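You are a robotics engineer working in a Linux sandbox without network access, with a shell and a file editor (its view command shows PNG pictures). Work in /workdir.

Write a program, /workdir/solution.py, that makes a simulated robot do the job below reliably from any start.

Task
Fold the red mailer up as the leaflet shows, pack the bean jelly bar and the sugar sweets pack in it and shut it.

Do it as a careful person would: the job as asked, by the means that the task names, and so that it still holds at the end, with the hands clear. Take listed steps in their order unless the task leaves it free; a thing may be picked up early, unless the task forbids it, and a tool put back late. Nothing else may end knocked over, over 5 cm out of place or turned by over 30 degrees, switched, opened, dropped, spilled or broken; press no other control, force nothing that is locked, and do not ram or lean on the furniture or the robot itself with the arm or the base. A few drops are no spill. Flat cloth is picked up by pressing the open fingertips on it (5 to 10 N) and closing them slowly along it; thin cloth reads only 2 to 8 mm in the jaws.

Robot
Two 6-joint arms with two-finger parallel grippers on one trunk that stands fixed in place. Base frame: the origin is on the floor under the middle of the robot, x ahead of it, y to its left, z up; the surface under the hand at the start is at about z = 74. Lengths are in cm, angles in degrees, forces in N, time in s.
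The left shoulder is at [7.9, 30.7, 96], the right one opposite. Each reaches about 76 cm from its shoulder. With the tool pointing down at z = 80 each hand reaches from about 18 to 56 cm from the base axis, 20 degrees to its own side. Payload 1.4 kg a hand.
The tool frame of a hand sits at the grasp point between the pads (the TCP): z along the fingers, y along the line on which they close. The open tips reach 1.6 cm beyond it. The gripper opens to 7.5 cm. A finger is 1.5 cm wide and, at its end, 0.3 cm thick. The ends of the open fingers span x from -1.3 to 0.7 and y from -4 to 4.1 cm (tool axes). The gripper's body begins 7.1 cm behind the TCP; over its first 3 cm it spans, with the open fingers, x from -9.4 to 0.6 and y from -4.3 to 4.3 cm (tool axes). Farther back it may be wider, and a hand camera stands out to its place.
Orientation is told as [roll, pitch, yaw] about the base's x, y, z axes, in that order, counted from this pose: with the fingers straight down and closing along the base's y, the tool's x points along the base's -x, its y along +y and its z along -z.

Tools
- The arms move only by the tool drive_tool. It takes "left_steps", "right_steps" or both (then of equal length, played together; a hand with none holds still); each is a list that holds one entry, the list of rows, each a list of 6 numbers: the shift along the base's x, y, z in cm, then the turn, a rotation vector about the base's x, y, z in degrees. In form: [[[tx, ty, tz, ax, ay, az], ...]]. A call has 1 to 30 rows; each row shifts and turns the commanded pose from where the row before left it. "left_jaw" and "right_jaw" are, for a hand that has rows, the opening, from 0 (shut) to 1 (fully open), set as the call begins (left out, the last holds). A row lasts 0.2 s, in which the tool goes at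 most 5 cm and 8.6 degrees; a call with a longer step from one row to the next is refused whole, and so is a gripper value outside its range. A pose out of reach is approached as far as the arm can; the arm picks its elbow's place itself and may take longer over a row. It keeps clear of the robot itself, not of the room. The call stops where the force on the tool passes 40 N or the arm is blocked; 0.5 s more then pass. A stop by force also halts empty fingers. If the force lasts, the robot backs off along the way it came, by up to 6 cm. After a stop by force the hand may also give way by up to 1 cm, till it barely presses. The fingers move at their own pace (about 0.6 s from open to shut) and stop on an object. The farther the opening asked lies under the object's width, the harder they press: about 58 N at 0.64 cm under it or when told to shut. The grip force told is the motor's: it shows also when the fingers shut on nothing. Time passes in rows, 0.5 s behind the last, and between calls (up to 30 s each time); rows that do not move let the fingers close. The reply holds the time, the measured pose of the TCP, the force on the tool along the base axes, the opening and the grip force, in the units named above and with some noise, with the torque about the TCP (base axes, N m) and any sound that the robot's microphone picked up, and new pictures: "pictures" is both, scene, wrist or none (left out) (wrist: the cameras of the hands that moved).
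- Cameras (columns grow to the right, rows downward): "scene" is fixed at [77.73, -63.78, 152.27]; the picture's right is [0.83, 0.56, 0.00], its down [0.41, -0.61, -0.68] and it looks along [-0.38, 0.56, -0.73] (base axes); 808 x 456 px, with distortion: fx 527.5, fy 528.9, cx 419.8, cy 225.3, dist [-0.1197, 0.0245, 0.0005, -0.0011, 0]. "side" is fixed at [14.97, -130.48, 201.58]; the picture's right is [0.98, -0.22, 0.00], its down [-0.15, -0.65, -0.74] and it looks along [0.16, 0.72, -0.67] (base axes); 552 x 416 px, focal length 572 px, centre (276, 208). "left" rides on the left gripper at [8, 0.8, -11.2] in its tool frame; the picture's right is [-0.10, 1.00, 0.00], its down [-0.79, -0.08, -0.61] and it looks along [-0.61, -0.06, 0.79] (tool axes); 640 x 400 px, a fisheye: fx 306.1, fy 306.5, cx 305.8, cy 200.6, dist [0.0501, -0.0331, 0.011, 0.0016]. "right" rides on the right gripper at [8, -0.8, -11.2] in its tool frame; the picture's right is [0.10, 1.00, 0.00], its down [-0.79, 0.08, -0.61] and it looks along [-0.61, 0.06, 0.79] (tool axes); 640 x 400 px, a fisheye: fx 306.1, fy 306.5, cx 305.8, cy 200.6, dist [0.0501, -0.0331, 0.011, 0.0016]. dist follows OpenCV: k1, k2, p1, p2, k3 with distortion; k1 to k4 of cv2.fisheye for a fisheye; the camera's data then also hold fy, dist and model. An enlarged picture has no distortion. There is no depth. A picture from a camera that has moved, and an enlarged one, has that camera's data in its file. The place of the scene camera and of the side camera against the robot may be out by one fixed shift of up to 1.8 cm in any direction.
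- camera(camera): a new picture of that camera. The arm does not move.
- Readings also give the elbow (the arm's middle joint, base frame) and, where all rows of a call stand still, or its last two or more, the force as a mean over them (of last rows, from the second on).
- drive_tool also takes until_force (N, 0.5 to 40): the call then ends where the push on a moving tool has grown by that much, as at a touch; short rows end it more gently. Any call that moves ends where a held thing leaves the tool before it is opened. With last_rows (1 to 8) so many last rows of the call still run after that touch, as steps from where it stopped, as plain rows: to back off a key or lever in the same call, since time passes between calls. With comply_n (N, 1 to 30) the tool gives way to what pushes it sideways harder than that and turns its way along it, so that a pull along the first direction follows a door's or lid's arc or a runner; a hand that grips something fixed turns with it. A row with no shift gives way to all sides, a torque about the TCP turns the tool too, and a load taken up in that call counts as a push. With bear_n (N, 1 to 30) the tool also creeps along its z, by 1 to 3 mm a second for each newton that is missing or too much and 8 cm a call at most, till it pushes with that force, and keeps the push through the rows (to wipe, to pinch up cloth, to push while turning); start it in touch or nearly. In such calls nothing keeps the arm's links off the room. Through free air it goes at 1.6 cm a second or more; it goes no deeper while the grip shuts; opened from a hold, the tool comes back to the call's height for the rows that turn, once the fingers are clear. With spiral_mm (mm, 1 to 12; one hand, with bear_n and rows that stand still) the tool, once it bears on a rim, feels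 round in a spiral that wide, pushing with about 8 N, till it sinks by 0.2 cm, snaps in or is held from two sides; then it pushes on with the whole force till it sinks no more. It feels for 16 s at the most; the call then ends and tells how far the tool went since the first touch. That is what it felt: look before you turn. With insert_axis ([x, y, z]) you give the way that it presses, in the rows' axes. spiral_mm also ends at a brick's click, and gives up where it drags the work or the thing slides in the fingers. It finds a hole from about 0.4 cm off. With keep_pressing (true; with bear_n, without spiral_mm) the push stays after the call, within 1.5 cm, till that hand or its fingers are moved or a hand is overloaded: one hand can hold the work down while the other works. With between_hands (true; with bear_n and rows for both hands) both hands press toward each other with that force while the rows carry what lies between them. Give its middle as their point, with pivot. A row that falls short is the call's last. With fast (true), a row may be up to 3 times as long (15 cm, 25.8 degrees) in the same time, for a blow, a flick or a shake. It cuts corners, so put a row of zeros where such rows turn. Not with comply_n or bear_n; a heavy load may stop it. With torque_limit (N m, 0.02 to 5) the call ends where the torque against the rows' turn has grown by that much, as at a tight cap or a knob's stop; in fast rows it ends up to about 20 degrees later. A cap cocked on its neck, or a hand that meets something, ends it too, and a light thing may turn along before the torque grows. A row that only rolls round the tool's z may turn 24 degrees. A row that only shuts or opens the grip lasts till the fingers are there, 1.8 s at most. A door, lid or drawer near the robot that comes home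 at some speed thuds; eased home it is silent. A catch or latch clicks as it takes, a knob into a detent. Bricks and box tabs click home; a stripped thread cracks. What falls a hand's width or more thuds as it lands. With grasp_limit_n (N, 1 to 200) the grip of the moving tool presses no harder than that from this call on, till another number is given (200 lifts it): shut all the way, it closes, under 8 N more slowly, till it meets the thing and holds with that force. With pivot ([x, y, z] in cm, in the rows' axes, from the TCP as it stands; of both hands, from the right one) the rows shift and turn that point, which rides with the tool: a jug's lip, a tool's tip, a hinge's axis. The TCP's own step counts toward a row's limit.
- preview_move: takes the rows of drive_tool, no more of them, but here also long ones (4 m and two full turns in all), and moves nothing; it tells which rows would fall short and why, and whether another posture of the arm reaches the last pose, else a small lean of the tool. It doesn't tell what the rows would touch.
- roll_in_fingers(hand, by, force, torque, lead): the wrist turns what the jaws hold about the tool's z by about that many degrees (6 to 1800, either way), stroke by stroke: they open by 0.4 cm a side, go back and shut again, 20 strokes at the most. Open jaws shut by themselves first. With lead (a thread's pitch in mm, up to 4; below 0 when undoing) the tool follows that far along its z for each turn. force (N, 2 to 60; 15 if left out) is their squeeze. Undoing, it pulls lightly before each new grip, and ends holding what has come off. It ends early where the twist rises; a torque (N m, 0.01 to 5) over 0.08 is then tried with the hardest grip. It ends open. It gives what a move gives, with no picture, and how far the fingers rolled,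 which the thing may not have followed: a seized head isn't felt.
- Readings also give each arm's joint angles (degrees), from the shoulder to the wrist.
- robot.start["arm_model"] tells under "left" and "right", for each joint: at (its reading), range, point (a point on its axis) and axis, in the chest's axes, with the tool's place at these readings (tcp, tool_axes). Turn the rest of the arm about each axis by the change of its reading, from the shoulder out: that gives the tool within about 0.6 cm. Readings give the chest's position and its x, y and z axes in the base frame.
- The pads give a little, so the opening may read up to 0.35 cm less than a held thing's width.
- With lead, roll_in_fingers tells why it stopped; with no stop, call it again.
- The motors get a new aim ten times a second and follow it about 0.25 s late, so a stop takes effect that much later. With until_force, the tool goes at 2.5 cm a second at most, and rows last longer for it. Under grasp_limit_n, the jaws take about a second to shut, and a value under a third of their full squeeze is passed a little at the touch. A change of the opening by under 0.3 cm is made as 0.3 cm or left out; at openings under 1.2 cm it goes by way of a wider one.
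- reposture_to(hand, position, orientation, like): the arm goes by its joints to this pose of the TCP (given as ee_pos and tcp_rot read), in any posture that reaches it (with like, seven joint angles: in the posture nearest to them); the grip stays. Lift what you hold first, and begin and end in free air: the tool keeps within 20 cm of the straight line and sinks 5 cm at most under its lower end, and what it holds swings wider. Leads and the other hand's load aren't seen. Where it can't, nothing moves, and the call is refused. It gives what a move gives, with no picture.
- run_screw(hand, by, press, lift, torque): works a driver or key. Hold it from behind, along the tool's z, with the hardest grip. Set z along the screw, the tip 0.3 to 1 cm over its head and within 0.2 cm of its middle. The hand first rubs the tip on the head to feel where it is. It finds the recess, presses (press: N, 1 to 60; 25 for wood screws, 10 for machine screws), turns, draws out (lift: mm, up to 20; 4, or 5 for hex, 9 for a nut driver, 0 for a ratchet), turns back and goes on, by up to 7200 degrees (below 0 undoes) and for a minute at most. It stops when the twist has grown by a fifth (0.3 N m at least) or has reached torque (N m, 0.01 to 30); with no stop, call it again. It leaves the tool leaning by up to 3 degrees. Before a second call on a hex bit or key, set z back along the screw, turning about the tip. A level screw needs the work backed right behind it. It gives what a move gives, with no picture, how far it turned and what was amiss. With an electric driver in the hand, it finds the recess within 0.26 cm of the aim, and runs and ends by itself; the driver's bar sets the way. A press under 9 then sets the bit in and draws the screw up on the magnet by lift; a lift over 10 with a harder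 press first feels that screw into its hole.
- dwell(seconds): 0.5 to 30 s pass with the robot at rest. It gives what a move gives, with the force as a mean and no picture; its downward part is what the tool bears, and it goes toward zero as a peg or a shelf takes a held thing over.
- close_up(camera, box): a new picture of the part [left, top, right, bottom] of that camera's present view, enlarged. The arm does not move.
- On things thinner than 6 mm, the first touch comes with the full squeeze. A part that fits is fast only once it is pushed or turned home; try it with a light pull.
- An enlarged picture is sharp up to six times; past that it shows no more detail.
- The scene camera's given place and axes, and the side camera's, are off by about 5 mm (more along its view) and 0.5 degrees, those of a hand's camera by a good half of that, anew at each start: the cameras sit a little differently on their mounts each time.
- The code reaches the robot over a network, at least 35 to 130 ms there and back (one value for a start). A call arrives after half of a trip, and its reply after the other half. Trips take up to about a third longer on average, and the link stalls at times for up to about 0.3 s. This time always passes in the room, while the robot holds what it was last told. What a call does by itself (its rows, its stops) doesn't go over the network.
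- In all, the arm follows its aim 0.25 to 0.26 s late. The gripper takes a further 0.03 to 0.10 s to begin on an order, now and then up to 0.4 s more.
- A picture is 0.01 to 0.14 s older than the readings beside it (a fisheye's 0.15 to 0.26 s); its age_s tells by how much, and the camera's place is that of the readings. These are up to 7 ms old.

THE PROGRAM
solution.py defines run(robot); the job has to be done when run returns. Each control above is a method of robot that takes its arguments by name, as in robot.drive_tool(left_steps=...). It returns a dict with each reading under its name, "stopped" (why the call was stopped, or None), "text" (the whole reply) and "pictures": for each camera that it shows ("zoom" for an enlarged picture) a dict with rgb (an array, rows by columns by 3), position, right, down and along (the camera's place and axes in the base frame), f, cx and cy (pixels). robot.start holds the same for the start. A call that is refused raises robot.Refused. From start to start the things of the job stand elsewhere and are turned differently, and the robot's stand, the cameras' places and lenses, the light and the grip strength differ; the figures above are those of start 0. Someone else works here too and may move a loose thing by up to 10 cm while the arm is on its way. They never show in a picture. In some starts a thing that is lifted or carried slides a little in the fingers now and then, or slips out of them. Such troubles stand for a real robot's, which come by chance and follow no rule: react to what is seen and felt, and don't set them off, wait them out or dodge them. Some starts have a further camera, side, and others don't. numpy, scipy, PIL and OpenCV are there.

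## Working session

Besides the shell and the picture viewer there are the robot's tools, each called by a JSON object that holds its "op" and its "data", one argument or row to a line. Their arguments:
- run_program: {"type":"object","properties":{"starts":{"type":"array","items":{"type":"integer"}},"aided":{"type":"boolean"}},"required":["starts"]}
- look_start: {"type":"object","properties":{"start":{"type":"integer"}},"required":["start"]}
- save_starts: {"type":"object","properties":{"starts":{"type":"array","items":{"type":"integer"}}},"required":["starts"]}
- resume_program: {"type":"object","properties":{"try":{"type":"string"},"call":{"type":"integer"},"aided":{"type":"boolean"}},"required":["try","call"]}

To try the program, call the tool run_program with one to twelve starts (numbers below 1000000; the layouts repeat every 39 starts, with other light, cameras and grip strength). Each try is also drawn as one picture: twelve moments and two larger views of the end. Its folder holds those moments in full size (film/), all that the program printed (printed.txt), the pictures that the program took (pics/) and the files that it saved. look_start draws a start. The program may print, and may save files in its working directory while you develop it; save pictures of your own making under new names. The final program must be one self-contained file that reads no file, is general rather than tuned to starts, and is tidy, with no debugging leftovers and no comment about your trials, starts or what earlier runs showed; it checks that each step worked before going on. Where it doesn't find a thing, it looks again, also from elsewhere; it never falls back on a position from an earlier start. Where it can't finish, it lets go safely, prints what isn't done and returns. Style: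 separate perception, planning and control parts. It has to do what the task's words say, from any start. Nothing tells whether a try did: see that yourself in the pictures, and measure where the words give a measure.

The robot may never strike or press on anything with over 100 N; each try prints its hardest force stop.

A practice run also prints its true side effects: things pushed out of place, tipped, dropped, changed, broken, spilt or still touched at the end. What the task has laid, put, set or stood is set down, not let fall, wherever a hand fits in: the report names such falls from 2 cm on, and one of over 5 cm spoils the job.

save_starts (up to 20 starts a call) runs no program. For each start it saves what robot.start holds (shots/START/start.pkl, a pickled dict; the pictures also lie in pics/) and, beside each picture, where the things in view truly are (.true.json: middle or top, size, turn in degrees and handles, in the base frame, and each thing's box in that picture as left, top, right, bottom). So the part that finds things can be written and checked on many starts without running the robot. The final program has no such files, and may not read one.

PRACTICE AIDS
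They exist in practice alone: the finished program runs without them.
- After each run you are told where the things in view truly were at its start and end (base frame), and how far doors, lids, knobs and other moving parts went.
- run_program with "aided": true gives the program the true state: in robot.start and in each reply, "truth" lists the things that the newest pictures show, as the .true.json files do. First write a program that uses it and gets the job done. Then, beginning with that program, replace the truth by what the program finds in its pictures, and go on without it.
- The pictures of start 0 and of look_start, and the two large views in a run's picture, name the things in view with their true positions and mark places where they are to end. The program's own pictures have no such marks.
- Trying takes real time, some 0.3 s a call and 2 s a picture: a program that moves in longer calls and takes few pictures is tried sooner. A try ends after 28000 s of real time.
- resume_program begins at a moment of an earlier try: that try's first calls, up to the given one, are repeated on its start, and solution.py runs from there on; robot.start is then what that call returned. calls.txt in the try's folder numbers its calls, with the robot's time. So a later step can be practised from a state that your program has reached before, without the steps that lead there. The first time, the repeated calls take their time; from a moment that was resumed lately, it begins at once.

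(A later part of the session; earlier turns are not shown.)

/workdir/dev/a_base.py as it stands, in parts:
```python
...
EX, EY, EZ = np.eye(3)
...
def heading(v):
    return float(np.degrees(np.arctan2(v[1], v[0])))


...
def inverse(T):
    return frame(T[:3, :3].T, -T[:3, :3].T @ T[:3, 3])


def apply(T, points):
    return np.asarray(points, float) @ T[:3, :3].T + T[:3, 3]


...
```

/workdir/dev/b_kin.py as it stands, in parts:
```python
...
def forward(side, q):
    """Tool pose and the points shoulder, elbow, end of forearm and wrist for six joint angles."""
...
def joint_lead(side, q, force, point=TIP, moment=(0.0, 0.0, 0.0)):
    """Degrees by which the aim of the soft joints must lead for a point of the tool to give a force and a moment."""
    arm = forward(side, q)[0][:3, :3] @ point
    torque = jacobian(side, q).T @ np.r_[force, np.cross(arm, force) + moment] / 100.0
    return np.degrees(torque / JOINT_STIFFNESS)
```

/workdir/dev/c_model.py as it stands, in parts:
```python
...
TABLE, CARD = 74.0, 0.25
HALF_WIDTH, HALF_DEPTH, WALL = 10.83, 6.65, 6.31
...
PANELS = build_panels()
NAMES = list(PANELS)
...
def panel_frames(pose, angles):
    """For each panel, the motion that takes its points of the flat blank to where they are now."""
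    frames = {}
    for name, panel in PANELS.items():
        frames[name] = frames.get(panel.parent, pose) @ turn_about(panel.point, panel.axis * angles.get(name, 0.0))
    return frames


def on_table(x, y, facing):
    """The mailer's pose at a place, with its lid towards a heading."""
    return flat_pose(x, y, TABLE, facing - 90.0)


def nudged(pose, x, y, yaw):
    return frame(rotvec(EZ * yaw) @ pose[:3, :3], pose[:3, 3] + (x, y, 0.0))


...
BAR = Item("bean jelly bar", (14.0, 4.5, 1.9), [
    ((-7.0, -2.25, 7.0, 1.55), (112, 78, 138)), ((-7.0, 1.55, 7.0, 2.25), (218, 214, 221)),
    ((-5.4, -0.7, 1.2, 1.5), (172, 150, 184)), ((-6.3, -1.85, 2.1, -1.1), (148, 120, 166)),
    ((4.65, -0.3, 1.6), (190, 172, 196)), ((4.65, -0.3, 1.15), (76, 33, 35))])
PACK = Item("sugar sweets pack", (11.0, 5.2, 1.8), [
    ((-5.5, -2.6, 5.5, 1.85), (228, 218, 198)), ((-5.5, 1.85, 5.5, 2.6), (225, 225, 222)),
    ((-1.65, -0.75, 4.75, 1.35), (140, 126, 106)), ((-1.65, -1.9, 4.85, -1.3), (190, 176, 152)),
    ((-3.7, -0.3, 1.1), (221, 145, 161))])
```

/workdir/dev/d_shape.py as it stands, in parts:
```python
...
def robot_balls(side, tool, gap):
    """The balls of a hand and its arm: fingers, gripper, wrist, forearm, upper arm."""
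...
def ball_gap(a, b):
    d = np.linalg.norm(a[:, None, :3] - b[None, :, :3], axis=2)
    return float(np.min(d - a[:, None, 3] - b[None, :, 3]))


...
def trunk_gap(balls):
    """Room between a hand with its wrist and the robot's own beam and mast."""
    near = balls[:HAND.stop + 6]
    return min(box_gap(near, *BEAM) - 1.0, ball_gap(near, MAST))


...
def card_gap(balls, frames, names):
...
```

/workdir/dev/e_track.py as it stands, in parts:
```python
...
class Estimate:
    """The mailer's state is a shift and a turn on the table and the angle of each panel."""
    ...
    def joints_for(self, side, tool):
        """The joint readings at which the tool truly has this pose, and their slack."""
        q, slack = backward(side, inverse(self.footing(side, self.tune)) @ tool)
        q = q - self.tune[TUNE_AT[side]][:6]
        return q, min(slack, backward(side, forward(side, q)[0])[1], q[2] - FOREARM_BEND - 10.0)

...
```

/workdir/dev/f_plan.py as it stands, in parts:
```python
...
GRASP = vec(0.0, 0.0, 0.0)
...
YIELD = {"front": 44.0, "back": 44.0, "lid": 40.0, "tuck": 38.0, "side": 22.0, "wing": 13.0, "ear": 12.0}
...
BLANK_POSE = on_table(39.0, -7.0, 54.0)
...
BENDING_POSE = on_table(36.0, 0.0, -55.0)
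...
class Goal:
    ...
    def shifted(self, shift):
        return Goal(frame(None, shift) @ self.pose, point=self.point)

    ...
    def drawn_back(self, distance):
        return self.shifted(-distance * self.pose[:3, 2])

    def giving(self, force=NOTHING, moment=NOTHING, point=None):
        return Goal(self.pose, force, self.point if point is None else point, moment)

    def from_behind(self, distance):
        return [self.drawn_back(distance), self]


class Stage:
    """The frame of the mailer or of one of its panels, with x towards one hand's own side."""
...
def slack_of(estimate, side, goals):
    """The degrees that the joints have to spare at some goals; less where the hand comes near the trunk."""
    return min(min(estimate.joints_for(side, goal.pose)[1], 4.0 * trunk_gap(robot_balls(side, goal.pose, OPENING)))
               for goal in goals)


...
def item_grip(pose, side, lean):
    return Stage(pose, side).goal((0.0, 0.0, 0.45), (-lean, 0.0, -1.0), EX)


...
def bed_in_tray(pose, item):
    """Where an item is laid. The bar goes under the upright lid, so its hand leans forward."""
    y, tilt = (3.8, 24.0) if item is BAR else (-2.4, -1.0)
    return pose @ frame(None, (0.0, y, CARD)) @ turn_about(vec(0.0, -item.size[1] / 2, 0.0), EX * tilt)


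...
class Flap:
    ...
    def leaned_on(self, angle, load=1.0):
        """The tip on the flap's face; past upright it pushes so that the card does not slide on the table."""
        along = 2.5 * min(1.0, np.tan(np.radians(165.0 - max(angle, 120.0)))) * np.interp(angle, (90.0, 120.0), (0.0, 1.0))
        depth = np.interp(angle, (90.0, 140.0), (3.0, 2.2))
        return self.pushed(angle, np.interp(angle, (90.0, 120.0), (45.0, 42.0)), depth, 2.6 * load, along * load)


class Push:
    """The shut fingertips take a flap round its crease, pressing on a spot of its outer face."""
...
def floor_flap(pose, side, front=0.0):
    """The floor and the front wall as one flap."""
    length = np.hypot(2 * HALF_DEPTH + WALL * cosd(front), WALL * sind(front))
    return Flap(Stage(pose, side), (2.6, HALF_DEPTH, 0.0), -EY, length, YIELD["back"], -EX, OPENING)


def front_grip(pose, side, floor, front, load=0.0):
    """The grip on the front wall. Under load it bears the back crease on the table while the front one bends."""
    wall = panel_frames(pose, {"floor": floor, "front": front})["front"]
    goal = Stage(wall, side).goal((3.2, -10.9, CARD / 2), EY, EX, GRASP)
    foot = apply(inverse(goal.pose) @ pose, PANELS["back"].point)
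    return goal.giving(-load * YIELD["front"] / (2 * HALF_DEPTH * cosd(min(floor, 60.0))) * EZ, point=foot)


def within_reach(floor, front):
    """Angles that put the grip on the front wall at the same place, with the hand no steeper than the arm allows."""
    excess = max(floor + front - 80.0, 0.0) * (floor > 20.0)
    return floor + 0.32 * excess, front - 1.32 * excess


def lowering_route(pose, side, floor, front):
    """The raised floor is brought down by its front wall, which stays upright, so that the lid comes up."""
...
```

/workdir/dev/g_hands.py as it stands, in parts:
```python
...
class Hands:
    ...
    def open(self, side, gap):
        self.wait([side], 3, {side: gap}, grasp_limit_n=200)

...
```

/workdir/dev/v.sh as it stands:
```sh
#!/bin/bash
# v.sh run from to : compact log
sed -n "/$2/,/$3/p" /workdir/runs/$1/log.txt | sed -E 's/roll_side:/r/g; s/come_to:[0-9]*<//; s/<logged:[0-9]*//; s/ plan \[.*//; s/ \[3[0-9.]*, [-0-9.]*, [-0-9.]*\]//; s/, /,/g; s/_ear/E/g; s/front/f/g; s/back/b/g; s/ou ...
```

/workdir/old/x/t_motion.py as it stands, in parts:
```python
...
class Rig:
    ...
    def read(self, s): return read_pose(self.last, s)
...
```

```bash
cd /workdir; cat > tmp/t1.py <<'E'
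exec(open('/workdir/dev/lib.py').read())
est=Estimate()
def fg(pose,front,lx,x=3.2,load=1):
    wall = panel_frames(pose, {"floor": -1, "front": front})["front"]
    goal = Stage(wall, 'right').goal((x, -10.9, CARD / 2), (-lx,1,0), EX, GRASP)
    foot = apply(inverse(goal.pose) @ pose, PANELS["back"].point)
    return goal.giving(-load * YIELD["front"] / (2 * HALF_DEPTH) * EZ, point=foot)
for P in (BENDING_POSE,on_table(36,0,-65),on_table(38,0,-55),on_table(36,4,-55),on_table(34,-4,-65),on_table(36,0,-75)):
  for front in (143,150,156):
    g=fg(P,front,0);q,s=est.joints_for('right',g.pose); l=joint_lead('right',q,g.force,g.point); T=forward('right',q+l)[0]
    b=robot_balls('right',g.pose,0.25)
    print(P[:2,3],round(heading(P[:3,1])),front,q.round(),round(s),l.round(1),'trunk',round(trunk_gap(b),1),'lid gap',[round(card_gap(b,panel_frames(P,dict(back=k,lid=3,front=front)),['back','lid','wingR','tuck']),1) for k in (61,50,40,30)],'floor gap',round(card_gap(b,panel_frames(P,dict(front=front)),['floor']),1))
E
python3 tmp/t1.py; grep -n 'raise_front\|slide_home' runs/080_start9/where.txt | cut -c1-150
```

```text
[36.  0.] -55 143 [32. 57. 86. 41. 38. -5.] 36 [-0.   0.9  0.4 -0.4  0.6 -0.2] trunk 11.5 lid gap [-1.2, 1.3, 3.3, 3.7] floor gap 0.8
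[36.  0.] -55 150 [ 30.  62.  83.  44.  31. -10.] 29 [ 0.   0.9  0.4 -0.5  0.8 -0.2] trunk 12.1 lid gap [-3.5, -1.5, 0.3, 2.1] floor gap 0.5
[36.  0.] -55 156 [ 28.  66.  79.  48.  26. -15.] 24 [-0.   0.9  0.4 -0.7  1.  -0.2] trunk 12.6 lid gap [-3.2, -3.2, -2.2, -0.6] floor gap 0.2
[36.  0.] -65 143 [32. 52. 98. 22. 38. 11.] 36 [-0.   0.9  0.4  0.   0.6 -0.2] trunk 9.5 lid gap [-1.2, 1.6, 3.4, 3.7] floor gap 0.8
[36.  0.] -65 150 [30. 55. 98. 20. 31.  9.] 29 [ 0.   0.9  0.4  0.   0.9 -0.2] trunk 10.0 lid gap [-2.9, -1.1, 1.2, 2.1] floor gap 0.5
[36.  0.] -65 156 [28. 59. 97. 18. 25.  7.] 23 [ 0.   0.9  0.4 -0.   1.1 -0.2] trunk 10.3 lid gap [-3.2, -3.1, -1.2, 0.7] floor gap 0.2
[38.  0.] -55 143 [30. 61. 79. 46. 38. -7.] 36 [-0.   1.   0.4 -0.4  0.6 -0.2] trunk 13.5 lid gap [-1.2, 1.1, 3.1, 3.7] floor gap 0.8
[38.  0.] -55 150 [ 29.  65.  75.  50.  32. -12.] 30 [-0.   1.   0.4 -0.6  0.8 -0.2] trunk 14.1 lid gap [-3.3, -1.7, 0.1, 1.8] floor gap 0.5
[38.  0.] -55 156 [ 27.  70.  70.  56.  26. -18.] 24 [ 0.   1.   0.4 -0.8  1.  -0.2] trunk 14.6 lid gap [-3.3, -3.3, -2.5, -0.9] floor gap 0.2
[36.  4.] -55 143 [36. 60. 80. 38. 38.  2.] 36 [-0.   1.   0.5 -0.2  0.6 -0.2] trunk 11.5 lid gap [-1.2, 1.6, 3.4, 3.7] floor gap 0.8
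[36.  4.] -55 150 [34. 64. 78. 39. 31. -1.] 29 [ 0.   1.   0.4 -0.3  0.9 -0.2] trunk 12.1 lid gap [-2.9, -1.1, 1.2, 2.1] floor gap 0.5
[36.  4.] -55 156 [33. 67. 76. 41. 25. -5.] 23 [-0.   1.   0.4 -0.4  1.1 -0.2] trunk 12.6 lid gap [-3.1, -3.1, -1.2, 0.4] floor gap 0.2
[34. -4.] -65 143 [ 28.  47. 108.  21.  38.   5.] 36 [-0.   0.8  0.4 -0.1  0.6 -0.2] trunk 7.5 lid gap [-1.2, 1.6, 3.4, 3.7] floor gap 0.8
[34. -4.] -65 150 [ 26.  51. 106.  21.  31.   1.] 29 [ 0.   0.8  0.3 -0.2  0.9 -0.2] trunk 8.0 lid gap [-2.9, -1.1, 1.2, 2.1] floor gap 0.5
[34. -4.] -65 156 [ 24.  55. 104.  22.  25.  -2.] 23 [-0.   0.8  0.3 -0.3  1.1 -0.2] trunk 8.3 lid gap [-3.1, -3.1, -1.2, 0.7] floor gap 0.2
[36.  0.] -75 143 [ 32.  48. 108.   4.  41.  26.] 39 [-0.   0.9  0.4  0.4  0.6 -0.2] trunk 7.8 lid gap [-1.2, 1.6, 3.4, 3.7] floor gap 0.8
[36.  0.] -75 150 [ 30.  51. 109.  -4.  34.  27.] 32 [ 0.   0.9  0.4  0.5  0.8 -0.2] trunk 8.1 lid gap [-2.9, -1.1, 1.2, 2.1] floor gap 0.5
[36.  0.] -75 156 [ 28.  54. 110. -11.  28.  29.] 26 [-0.   0.9  0.4  0.6  1.  -0.2] trunk 8.3 lid gap [-3.6, -3.1, -1.2, 0.7] floor gap 0.2
173:173 357.8 close_up scene come_to:1639<grip_card:1692<raise_front:1887
174:174 357.8 close_up side come_to:1639<grip_card:1692<raise_front:1887
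175:175 357.8 camera right come_to:1639<grip_card:1692<raise_front:1887
176:176 360.3 drive_tool  come_to:1642<grip_card:1692<raise_front:1887 r5 p[44.8, -4.7, 91.8] F[1, 0, 1] g5.51
177:177 361.3 drive_tool  come_to:1643<grip_card:1692<raise_front:1887 r2 p[44.8, -4.7, 91.7] F[-1, -1, 1] g5.51
178:178 362.9 drive_tool  grip_card:1693<raise_front:1887<logged:2393 r3 p[44.8, -4.8, 91.5] F[1, 0, 3] g0.22
179:179 369.6 drive_tool  raise_front:1891<logged:2393<_hpersist:2394 r30 p[28.2, -11.4, 78.4] F[-2, -4, 3] g0.22
180:180 373.4 drive_tool  raise_front:1891<logged:2393<_hpersist:2394 r16 p[29.3, 4.1, 78.6] F[-2, -4, 3] g0.22
181:181 377.0 drive_tool  raise_front:1896<logged:2393<_hpersist:2394 r15 p[31.4, 1.2, 77.2] F[-4, -2, 5] g0.22
182:182 407.6 dwell  raise_front:1898<logged:2393<_hpersist:2394
183:183 438.2 dwell  raise_front:1898<logged:2393<_hpersist:2394
184:184 468.8 dwell  raise_front:1898<logged:2393<_hpersist:2394
185:185 499.4 dwell  raise_front:1898<logged:2393<_hpersist:2394
186:186 501.9 drive_tool  raise_front:1899<logged:2393<_hpersist:2394 r9 p[29.7, 3.8, 78.7] F[-1, -1, 0] g0.22
187:187 505.5 drive_tool  slide_home:1904<raise_front:1900<logged:2393 r15 p[32.1, -3.1, 78.7] F[1, 3, 0] g0.22
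188:188 506.3 drive_tool  leave:1648<slide_home:1906<raise_front:1900 r1 p[32.1, -3.1, 78.7] F[2, 2, 1] g0.22
189:189 507.7 drive_tool  leave:1650<slide_home:1906<raise_front:1900 r3 p[32.3, -2.8, 78.7] F[2, 4, -1] g3.02
190:190 509.1 drive_tool  leave:1654<slide_home:1906<raise_front:1900 r4 p[32.2, -2.8, 84.8] F[-3, -3, -2] g3.02
192:192 512.1 close_up scene slide_home:1907<raise_front:1900<logged:2393
193:193 512.1 close_up side slide_home:1907<raise_front:1900<logged:2393
194:194 512.1 camera left slide_home:1907<raise_front:1900<logged:2393
195:195 512.1 camera right slide_home:1907<raise_front:1900<logged:2393
```

```bash
cd /workdir; cat > tmp/t1.py <<'E'
exec(open('/workdir/dev/lib.py').read())
est=Estimate()
P=BLANK_POSE
for dx,dy,dyaw in ((0,0,0),(2,0,5),(0,2,-5),(2,2,0)):
  Q=nudged(P,dx,dy,dyaw)
  for fl in (80,88,95,100):
    g=front_grip(Q,'right',*within_reach(fl,2))
    print((dx,dy,dyaw),fl,np.round(within_reach(fl,2)),[round(est.joints_for('right',x.pose)[1]) for x in g.from_behind(5)],est.joints_for('right',g.pose)[0].round(), [round(est.joints_for('right',x.pose)[1]) for x in lowering_route(Q,'right',fl,2)])
flap=floor_flap(P,'right',8)
rb=robot_balls('right',flap.leaned_on(132).pose,7.5)
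res=[]
for lx in (-0.2,-0.4,-0.6,-0.8,-1.0):
  for ly in (0,0.2,0.4,0.6):
    for be in range(-120,181,30):
      push=Push('floor',(7.5,1.1),44,[(125,lx,ly,be),(165,lx,ly,be)])
      sl=[];gp=[];cg=[]
      for a in (120,135,160):
        g=push.goal(P,'left',est.angles,a)
        for h in (g,g.drawn_back(5)):
          b=robot_balls('left',h.pose,0); sl.append(slack_of(est,'left',[h])); gp.append(ball_gap(b,rb))
        b=robot_balls('left',g.pose,0)
        cg.append(card_gap(b[[k for k in range(len(b)) if k%13>2 or k>=26]],panel_frames(P,dict(floor=a)),NAMES))
      res.append((min(min(sl)/4,min(gp),2*min(cg)),lx,ly,be,min(sl),min(gp),min(cg),np.linalg.norm(joint_lead('left',est.joints_for('left',g.pose)[0],-9*EZ))))
for r in sorted(res,reverse=True)[:14]: print(np.round(r,1))
E
python3 tmp/t1.py
```

```text
(0, 0, 0) 80 [81. -1.] [11, 11] [  37.   28.   85.   57.   87. -107.] [11, 15, 20, 26, 25, 33, 33, 33, 33, 33]
(0, 0, 0) 88 [ 91. -11.] [12, 12] [  38.   34.   76.   61.   87. -106.] [12, 16, 21, 26, 25, 33, 33, 33, 33, 33]
(0, 0, 0) 95 [100. -20.] [13, 13] [  39.   39.   68.   63.   87. -105.] [13, 17, 21, 26, 25, 33, 33, 33, 33, 33]
(0, 0, 0) 100 [107. -27.] [13, 13] [  39.   43.   62.   65.   87. -105.] [13, 17, 21, 26, 25, 33, 33, 33, 33, 33]
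(2, 0, 5) 80 [81. -1.] [4, 5] [  35.   32.   79.   60.   86. -113.] [5, 10, 16, 24, 25, 33, 33, 33, 33, 33]
(2, 0, 5) 88 [ 91. -11.] [5, 6] [  37.   37.   70.   63.   86. -112.] [6, 11, 17, 24, 25, 33, 33, 33, 33, 33]
(2, 0, 5) 95 [100. -20.] [6, 7] [  38.   43.   61.   66.   86. -111.] [7, 12, 17, 24, 25, 33, 33, 33, 33, 33]
(2, 0, 5) 100 [107. -27.] [7, 8] [  38.   47.   55.   69.   86. -110.] [8, 12, 18, 24, 25, 33, 33, 33, 33, 33]
(0, 2, -5) 80 [81. -1.] [18, 18] [  39.   31.   80.   59.   88. -100.] [18, 21, 24, 28, 25, 33, 33, 33, 33, 33]
(0, 2, -5) 88 [ 91. -11.] [16, 19] [ 40.  37.  70.  62.  88. -99.] [19, 21, 25, 28, 25, 33, 33, 33, 33, 33]
(0, 2, -5) 95 [100. -20.] [12, 19] [ 40.  43.  61.  66.  88. -99.] [19, 22, 25, 28, 25, 33, 33, 33, 33, 33]
(0, 2, -5) 100 [107. -27.] [7, 14] [ 40.  48.  54.  68.  88. -99.] [13, 22, 25, 28, 25, 33, 33, 33, 33, 33]
(2, 2, 0) 80 [81. -1.] [11, 12] [  37.   35.   74.   61.   87. -106.] [12, 16, 21, 26, 25, 33, 33, 33, 33, 33]
(2, 2, 0) 88 [ 91. -11.] [12, 12] [  38.   41.   64.   65.   87. -106.] [12, 17, 21, 26, 25, 33, 33, 33, 33, 33]
(2, 2, 0) 95 [100. -20.] [7, 13] [  39.   47.   54.   69.   87. -105.] [13, 17, 21, 26, 25, 33, 33, 33, 33, 33]
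(2, 2, 0) 100 [107. -27.] [1, 8] [  39.   53.   45.   73.   87. -104.] [7, 17, 21, 26, 25, 33, 33, 33, 33, 33]
[  3.8  -0.4   0.6 180.   30.2   4.6   1.9   7.6]
[  3.7  -0.6   0.6 150.   32.1   7.2   1.9   7.4]
[  3.5  -0.6   0.6 180.   24.6   7.    1.8   7.9]
[  3.5  -0.6   0.6 120.   29.4   5.9   1.7   6.9]
[  3.4  -0.4   0.4 150.   41.6   4.4   1.7   6.3]
[  3.4  -0.4   0.4 180.   30.7   4.4   1.7   6.9]
[  3.3  -0.8   0.6 150.   24.1   8.5   1.7   7.8]
[  3.3  -0.4   0.6 150.   41.    3.3   2.    7.1]
[ 3.3 -0.6  0.6 90.  16.6  4.4  1.6  6.3]
[  3.3  -0.8   0.6 120.   24.4   7.3   1.6   7.4]
[  3.2  -0.8   0.6 180.   17.4   9.    1.6   8.3]
[  3.1  -0.4   0.4 120.   42.1   3.1   1.6   5.7]
[ 3.  -0.8  0.6 90.  11.9  5.8  1.5  7. ]
[  2.9  -0.6   0.4 120.   34.2   4.5   1.5   6.5]
```

```bash
cd /workdir; cat > tmp/t1.py <<'E'
exec(open('/workdir/dev/lib.py').read())
est=Estimate()
P=on_table(41,0,0)
A=dict(front=89,back=89,outerR=90,rimR=90,innerR=90,outerL=90,rimL=90,innerL=90,front_earR=90,back_earR=90,front_earL=90,back_earL=90)
for item,side in ((BAR,'left'),(PACK,'right')):
  for lean in (0,0.15,0.3,0.45):
    goal, stage = item_grip(bed_in_tray(P, item), side, lean), Stage(P, side)
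    for fw in (0,2,4):
      f=fw+(2.8 if item is BAR else 0)*(fw==0)
      r=[goal.shifted(stage.axes @ p) for p in ((22,-f,1.5),(21,-f,7.8),(14,-f,7.8),(7,-f,7.8),(0,-f,7.8),(0,-min(f,2.8 if item is BAR else 0),7.2),(0,0,0.6))]
      print(item.name[:4],lean,f,[[round(card_gap(robot_balls(side,g.pose,item.size[1]),panel_frames(P,{**A,'lid':l}),['lid','tuck','wingL','wingR']),1) for g in r] for l in (2,7)],[round(slack_of(est,side,[g])) for g in r])
E
python3 tmp/t1.py; dev/v.sh 080_start20 'lay the bean' 'bend the right' 200;  dev/v.sh 080_start9 'lay the bean' 'END' 200
```

```text
bean 0 2.8 [[4.8, 4.4, 3.4, 3.4, 3.4, 3.4, 1.3], [4.3, 3.4, 3.0, 3.0, 3.0, 3.1, 1.3]] [43, 49, 58, 58, 47, 47, 45]
bean 0 2.0 [[4.0, 3.6, 2.6, 2.6, 2.6, 2.6, 1.3], [3.6, 2.6, 2.2, 2.2, 2.2, 2.3, 1.3]] [45, 50, 60, 57, 44, 45, 45]
bean 0 4.0 [[5.9, 5.5, 4.6, 4.6, 4.6, 3.4, 1.3], [5.5, 4.6, 4.2, 4.2, 4.2, 3.1, 1.3]] [40, 46, 56, 58, 49, 47, 45]
bean 0.15 2.8 [[5.3, 4.8, 3.4, 3.4, 3.4, 3.4, 1.3], [4.7, 3.9, 3.0, 3.0, 3.0, 3.1, 1.3]] [39, 45, 53, 64, 60, 61, 59]
bean 0.15 2.0 [[4.5, 4.0, 2.6, 2.6, 2.6, 2.6, 1.3], [3.9, 3.1, 2.2, 2.2, 2.2, 2.3, 1.3]] [41, 46, 54, 65, 59, 60, 59]
bean 0.15 4.0 [[6.4, 6.0, 4.6, 4.6, 4.6, 3.4, 1.3], [5.9, 5.1, 4.2, 4.2, 4.2, 3.1, 1.3]] [36, 42, 50, 62, 60, 61, 59]
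bean 0.3 2.8 [[5.8, 5.4, 3.4, 3.4, 3.4, 3.4, 1.3], [5.1, 4.4, 3.0, 3.0, 3.0, 3.0, 1.3]] [37, 42, 48, 58, 66, 66, 67]
bean 0.3 2.0 [[5.0, 4.7, 2.6, 2.6, 2.6, 2.6, 1.3], [4.3, 3.7, 2.2, 2.2, 2.2, 2.3, 1.3]] [38, 42, 50, 59, 69, 69, 67]
bean 0.3 4.0 [[6.9, 6.5, 4.6, 4.6, 4.6, 3.4, 1.3], [6.3, 5.5, 4.2, 4.2, 4.2, 3.0, 1.3]] [34, 39, 45, 55, 61, 66, 67]
bean 0.45 2.8 [[6.4, 6.0, 3.4, 3.4, 3.4, 3.4, 1.3], [5.7, 5.1, 3.0, 3.0, 3.0, 3.0, 1.2]] [35, 39, 44, 53, 64, 64, 65]
bean 0.45 2.0 [[5.6, 5.3, 2.6, 2.6, 2.6, 2.6, 1.3], [5.0, 4.5, 2.2, 2.2, 2.2, 2.2, 1.2]] [37, 38, 46, 54, 66, 65, 65]
bean 0.45 4.0 [[7.5, 7.1, 4.6, 4.6, 4.6, 3.4, 1.3], [6.8, 6.1, 4.2, 4.2, 4.2, 3.0, 1.2]] [32, 38, 42, 50, 61, 64, 65]
suga 0 0 [[1.0, 3.0, 0.2, 0.6, 1.2, 1.0, 0.9], [0.4, 2.5, -1.2, -0.8, -0.2, -0.4, -0.2]] [49, 39, 35, 30, 20, 21, 27]
suga 0 2 [[2.5, 4.1, 2.2, 2.7, 3.2, 1.0, 0.9], [1.8, 3.2, 0.6, 1.1, 1.7, -0.4, -0.2]] [50, 40, 37, 32, 24, 21, 27]
suga 0 4 [[4.3, 5.5, 4.2, 4.8, 5.3, 1.0, 0.9], [3.5, 4.4, 2.6, 3.2, 3.8, -0.4, -0.2]] [51, 42, 39, 34, 26, 21, 27]
suga 0.15 0 [[2.3, 3.8, 0.8, 0.9, 1.4, 1.1, 0.7], [2.0, 2.8, -0.1, -0.3, 0.1, -0.3, -0.5]] [45, 41, 41, 37, 31, 32, 40]
suga 0.15 2 [[3.5, 5.8, 2.5, 2.8, 3.3, 1.1, 0.7], [3.0, 4.8, 1.2, 1.4, 1.9, -0.3, -0.5]] [46, 43, 42, 40, 34, 32, 40]
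suga 0.15 4 [[5.0, 7.1, 4.4, 4.8, 5.3, 1.1, 0.7], [4.4, 6.4, 2.9, 3.3, 3.8, -0.3, -0.5]] [47, 45, 44, 42, 37, 32, 40]
suga 0.3 0 [[3.7, 3.9, 2.5, 1.1, 1.6, 1.2, 0.6], [3.4, 3.1, 1.9, 0.1, 0.5, 0.0, -0.7]] [40, 42, 45, 44, 41, 42, 52]
suga 0.3 2 [[4.6, 5.9, 3.7, 2.9, 3.4, 1.2, 0.6], [4.0, 5.0, 2.7, 1.5, 2.1, 0.0, -0.7]] [41, 43, 47, 47, 44, 42, 52]
suga 0.3 4 [[5.9, 7.9, 5.3, 4.8, 5.4, 1.2, 0.6], [5.2, 7.0, 4.0, 3.4, 3.9, 0.0, -0.7]] [42, 44, 49, 49, 46, 42, 52]
suga 0.45 0 [[4.5, 4.3, 3.7, 1.0, 1.6, 1.3, 0.5], [4.0, 3.5, 2.6, 0.1, 0.6, 0.1, -0.8]] [37, 38, 49, 50, 49, 50, 62]
suga 0.45 2 [[6.3, 6.2, 5.3, 2.8, 3.4, 1.3, 0.5], [5.8, 5.3, 4.6, 1.5, 2.1, 0.1, -0.8]] [37, 39, 51, 53, 52, 50, 62]
suga 0.45 4 [[8.1, 8.1, 6.6, 4.7, 5.4, 1.3, 0.5], [7.4, 7.2, 5.6, 3.3, 4.0, 0.1, -0.8]] [38, 40, 52, 52, 52, 50, 62]
== [521] lay the bean jelly bar in #0
  [522] bean left 0.71 [42.9,38.7,1.5] true [42.5,38.6,74.9] 0.0 0 
  [524] bean left 0.86 [42.7,38.9,0.0] true [42.5,38.6,74.9] 0.0 0 
[531] lay_in:2101 rimR=91(T82) rimL=91(T86) iL=88(T94) 
  [539] bean left 0.64 [41.9,-1.3,-90.0] true [41.5,-0.9,75.2] -91.0 0 
  [540] bean scene 0.51 [50.7,15.1,-92.5] true [41.5,-0.9,75.2] -91.0 0 
  [541] bean side 0.49 [50.0,7.2,-103.0] true [41.5,-0.9,75.2] -91.0 0 
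== [542] lay the sugar sweets pack in #0
  [543] suga right 0.77 [43.1,-38.9,177.0] true [42.5,-38.7,74.9] 179.0 0 
  [545] suga right 0.87 [42.9,-39.1,178.5] true [42.5,-38.7,74.9] 179.0 0 
[552] lay_in:2101 rimR=91(T82) iR=88(T98) rimL=91(T86) 
  [554] ! the right forearm leant on something,up to 4 N lay_in:2105
  [560] suga right 0.76 true [35.5,-0.4,74.9] -90.0 0 
== [561] bend the right wing #0
== [527] lay the bean jelly bar in #0
  [528] bean left 0.72 [44.4,38.7,-178.5] true [44.7,38.8,74.9] 180.0 0 
  [530] bean left 0.90 [44.1,39.0,180.0] true [44.7,38.8,74.9] 180.0 0 
[538] lay_in:2101 tuck=-3(T1) fEL=90 bEL=90 rimL=91(T78) iL=88(T101) 
  [546] bean left 0.69 [42.5,-0.1,90.0] true [42.8,0.1,75.2] 90.0 0 
== [547] lay the sugar sweets pack in #0
  [548] suga right 0.60 [45.6,-43.8,123.0] true [44.5,-46.7,74.9] -180.0 0 
  [549] suga scene 0.88 [44.1,-46.8,180.0] true [44.5,-46.7,74.9] -180.0 0 
  [551] suga right 0.87 [44.2,-47.1,180.0] true [44.5,-46.7,74.9] -180.0 0 
[560] lay_in:2101 lid=4 tuck=3 rimL=91(T78) 
  [568] suga right 0.53 true [37.0,0.0,75.2] -91.0 0 
  [569] suga scene 0.34 true [37.0,0.0,75.2] -91.0 0 
  [570] suga side 0.54 true [37.0,0.0,75.2] -91.0 0 
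== [571] bend the right wing #0
[576] grip_card:1692 tuck=-1 rimL=91(T78) iL=88(T101) m0.74/0.21 0s 
    (lost) match=0.71 mis=0.25
[588] fold:1702 rimL=91(T78) iL=88(T101) m0.68/0.21 1s 
[610] fold:1711<fold_wing:2126 lid=7 tuck=-2(T-7) wingR=90 rimL=91(T78) iL=88(T101) 
== [610] bend the left wing #0
[619] grip_card:1692 rimL=91(T78) m0.83/0.22 0s 
[627] fold:1702 wingR=86(T90) rimL=91(T78) iL=88(T101) m0.83/0.21 0s 
[650] fold:1711<fold_wing:2126 rimL=91(T78) iL=88(T101) wingL=88 
== [650] bend the tuck flap #0
[662] bend_tuck:2147 [40.2,-1.7,29.7] lid=13(T9) tuck=22(T27) rimL=91(T79) iL=88(T100) 
== [662] bring the lid down #0
[666] lower_lid:2164 [40.1,-1.4,30.0] lid=12(T9) tuck=27 rimL=91(T79) iL=88(T100) 
[680] lower_lid:2174 [40.3,-1.7,29.8] lid=47(T44) tuck=23(T27) wingR=92 rimL=91(T79) iL=88(T100) 
== [680] crease the tuck flap #0
[684] b_up:2182 [40.0,-1.7,29.7] lid=47(T44) rimL=91(T79) iL=88(T100) 
[691] crease_tuck:2198 [40.0,-1.6,29.8] lid=47(T44) tuck=23(T27) rimL=91(T79) iL=88(T100) 
[705] crease_tuck:2206 [40.5,-1.4,31.4] off [-0.6,-0.0,0.1] tuck=54 wingR=93(T90) rimL=91(T79) iL=88(T100) 
== [705] tuck the lid in #0
[709] tuck_in:2217 [40.7,-1.6,31.2] wingR=94(T90) rimL=91(T79) iL=88(T100) 
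[734] tuck_in:2233 [40.8,-1.5,31.8] lid=87(T91) tuck=89 wingR=90 rimL=91(T79) iL=88(T100) 
END 734 calls 1283.9 s; real 1828 cpu 69
```

```bash
cd /workdir/runs; grep -h -o 'hand out of reach.*' */log.txt */printed.txt 2>/dev/null | cut -c1-260 | sort | uniq | head -14; echo; grep -h -o 'stopped in row.*' */log.txt | sed -E 's/row [0-9]+/row N/; s/ [a-z_]+:[0-9]+.*//' | sort | uniq -c | sort -rn | head -12 | cut -c1-220; cat ../tmp/dry.py | head -60; head -20 ../dev/a_base.py
```

```text
hand out of reach, approached as far as the arm can: row 1 (row 1: joint 4 at its end (1 is at the shoulder); short by 0.3 cm and 1.0 degrees) back_off:1670
hand out of reach, approached as far as the arm can: row 1 (row 1: joint 4 at its end (1 is at the shoulder); short by 0.3 cm and 1.0 degrees) back_off:1670<_hpersist:2383
hand out of reach, approached as far as the arm can: row 1 (row 1: joint 4 at its end (1 is at the shoulder); short by 0.4 cm and 1.0 degrees) back_off:1667<_hpersist:2383
hand out of reach, approached as far as the arm can: row 1 (row 1: joint 4 at its end (1 is at the shoulder); short by 0.5 cm and 3.0 degrees) come_to:1638<grip_card:1688
hand out of reach, approached as far as the arm can: row 1 (row 1: joint 4 at its end (1 is at the shoulder); short by 0.6 cm and 2.0 degrees)
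hand out of reach, approached as far as the arm can: row 1 (row 1: joint 4 at its end (1 is at the shoulder); short by 0.6 cm and 2.0 degrees) come_to:1638<grip_card:1688
hand out of reach, approached as far as the arm can: row 1 (row 1: joint 4 at its end (1 is at the shoulder); short by 0.7 cm and 3.0 degrees)
hand out of reach, approached as far as the arm can: row 1 (row 1: joint 4 at its end (1 is at the shoulder); short by 0.8 cm and 3.0 degrees)
hand out of reach, approached as far as the arm can: row 1 (row 1: joint 4 at its end (1 is at the shoulder); short by 1.2 cm and 3.0 degrees)
hand out of reach, approached as far as the arm can: row 1 (row 1: joint 4 at its end (1 is at the shoulder); short by 1.4 cm and 6.0 degrees)
hand out of reach, approached as far as the arm can: row 1 (row 1: joint 4 at its end (1 is at the shoulder); short by 1.5 cm and 4.0 degrees)
hand out of reach, approached as far as the arm can: row 1 (row 1: joint 4 at its end (1 is at the shoulder); short by 1.8 cm and 1.0 degrees)
hand out of reach, approached as far as the arm can: row 1 (row 1: joint 4 at its end (1 is at the shoulder); short by 3.4 cm and 5.0 degrees)
hand out of reach, approached as far as the arm can: row 1 (row 1: the arm can't take that pose from this posture; short by 0.0 cm and 3.0 degrees) seat_tabs:2056<roll_side:2050

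     10 stopped in row N (right hand): the held thing left the tool; the commanded pose is now the measured one
      9 stopped in row N (right hand): the arm was blocked; the commanded pose is now the measured one
      8 stopped in row N (right hand): the force on the tool passed its limit at 40 N (the readings are from after the stop); the commanded pose is now the measured one
      6 stopped in row N (right hand): the force on the tool passed its limit at 55 N (the readings are from after the stop); the commanded pose is now the measured one
      6 stopped in row N (left hand): the force on the tool passed its limit at 42 N (the readings are from after the stop); the commanded pose is now the measured one
      5 stopped in row N (left hand): the force on the tool passed its limit at 44 N (the readings are from after the stop); the commanded pose is now the measured one
      4 stopped in row N (right hand): the force on the tool passed its limit at 54 N (the readings are from after the stop); the commanded pose is now the measured one
      4 stopped in row N (right hand): the force on the tool passed its limit at 43 N (the readings are from after the stop); the commanded pose is now the measured one
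      4 stopped in row N (right hand): the force on the tool passed its limit at 41 N (the readings are from after the stop); the commanded pose is now the measured one
      4 stopped in row N (left hand): the force on the tool passed its limit at 41 N (the readings are from after the stop); the commanded pose is now the measured one
      4 stopped in row N (left hand): the force on the tool passed its limit at 40 N (the readings are from after the stop); the commanded pose is now the measured one
      3 stopped in row N (right hand): the force on the tool passed its limit at 42 N (the readings are from after the stop); the commanded pose is now the measured one
# dry run against a fake robot that follows its commands, with eyes that believe what is expected
import sys,os,pickle,glob,json,time
os.chdir('/workdir/tmp')
F="a_base.py b_kin.py c_model.py d_shape.py e_track.py f_plan.py g_hands.py h_eyes.py i_job.py".split()
for f in F: exec(compile(open('/workdir/dev/'+f).read(),f,'exec'))
LIMIT=1.2
class Fake:
    class Refused(Exception): pass
    def __init__(s,n):
        s.start=pickle.load(open(f'/workdir/shots/{n}/start.pkl','rb'));T={};s.n=0
        for f in glob.glob(f'/workdir/shots/{n}/pics/*.true.json'):
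            for t in json.load(open(f))['things']: T[t['name']]=t
        s.T=T;s.P={x:read_pose(s.start,x) for x in SIDES};s.g={x:7.5 for x in SIDES};s.rows=0;s.out={};s.log=[]
        s.items={i:flat_pose(*T[i.name]['centre'][:2],TABLE,T[i.name]['yaw']) for i in (BAR,PACK)};s.held={}
    def reply(s,**k):
        r=dict(stopped=None,text='',t=0,**k);s.n+=1
        for x in SIDES:
            T=forward(x,JOB.hands.rest[x])[0]
            r[x+'_ee_pos']=T[:3,3];r[x+'_tcp_rot']=Rotation.from_matrix(T[:3,:3]@TOOL_DOWN.T).as_euler('xyz',degrees=True)
            r[x+'_joint angles']=np.insert(JOB.hands.rest[x],2,0);r[x+'_finger_gap']=s.g[x]
        return r
    def drive_tool(s,**k):
        H=JOB.hands;est=H.estimate;bad={}
        f=sys._getframe(1);w=[];loc={}
        while f and f.f_code.co_name!='<module>':
            if f.f_code.co_filename=='i_job.py' and f.f_code.co_name not in('<lambda>','persist','run'): w.append((f.f_code.co_name,f.f_lineno));loc[f.f_code.co_name]=f.f_locals
            f=f.f_back
        names=[a for a,_ in w]
        n=max(len(k.get(x+'_steps',[[]])[0]) for x in SIDES);s.rows+=n
        for x in SIDES:
            if x+'_jaw' in k:
                s.g[x]=7.5*k[x+'_jaw']
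                if s.g[x]==0 and 'grasp_limit_n' in k:
                    if names[0]=='take': it=loc['take']['item'];s.g[x]=it.size[1];s.held[x]=(it,inverse(s.P[x])@s.items[it])
                    else: s.g[x]={'grip_card':.25,'clamp_ears':.4}.get(names[0],.9)
                elif x in s.held: it,rel=s.held.pop(x);M=s.P[x]@rel;s.items[it]=flat_pose(M[0,3],M[1,3],TABLE,heading(M[:3,0]))
        F=est.frames();free=not any(np.any(H.lead[x]) for x in SIDES if x+'_steps' in k)
        for i in range(n):
            B={}
            for x in SIDES:
                if x+'_steps' in k:
                    row=k[x+'_steps'][0][i]
                    assert np.linalg.norm(row[:3])<5 and np.linalg.norm(row[3:])<8.6,(row,w)
                    s.P[x]=frame(rotvec(row[3:])@s.P[x][:3,:3],s.P[x][:3,3]+row[:3])
                B[x]=robot_balls(x,s.P[x] if x+'_steps' in k else H.aim(x),s.g[x])
                if x+'_steps' in k:
                    m={'slack':backward(x,s.P[x])[1]/4,'trunk':trunk_gap(B[x])}
                    if free:
                        m['card']=card_gap(B[x][FINGERS.stop:],F,PANELS)+.5;b=B[x][FINGERS.stop:];m['table']=np.min(b[:,2]-b[:,3])-TABLE+.5
                    if names[0]=='travel': m['fcard']=card_gap(B[x],F,PANELS)+.7
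                    for it,M in s.items.items():
                        if not {'take','set_aside','lay_in'}&set(names): o=it.outline(M);m['item']=min(m.get('item',9),box_gap(B[x],o.min(0),o.max(0)+2*EZ)+.5)
                    for a,v in m.items(): bad[x[0]+a]=min(v,bad.get(x[0]+a,9))
            bad['hands']=min(bad.get('hands',9),ball_gap(B['left'],B['right'])/2)
        if names[0]=='take' and 'rake_route' in open('/workdir/dev/i_job.py').read().split('\n')[w[0][1]-1]:
            L=loc['take'];M=s.items[L['item']];a=M[:3,1];s.items[L['item']]=frame(None,a*np.sign(a@(ARM_ROOT[L['side']]-M[:3,3]))*(8.7 if n>=5 else 0))@M;s.log.append('rake')
        for a,v in bad.items():
            if v<LIMIT: key=('<'.join(f'{a}:{b}' for a,b in w[:3]),a);s.out[key]=min(round(float(v),1),s.out.get(key,9))
        r=s.reply()
        if names[0]=='seat_tabs' and 'grasp_limit_n' in k: r['text']='click'
from contextlib import suppress

import numpy as np
import cv2
from scipy.spatial.transform import Rotation

# ----------------------------------------------------------------------------
# Geometry helpers
# ----------------------------------------------------------------------------
EX, EY, EZ = np.eye(3)
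TOOL_DOWN = np.diag([-1.0, 1.0, -1.0])
SIDES = ("left", "right")


def vec(*values):
    return np.array(values, float)


def unit(v):
    v = np.asarray(v, float)
```

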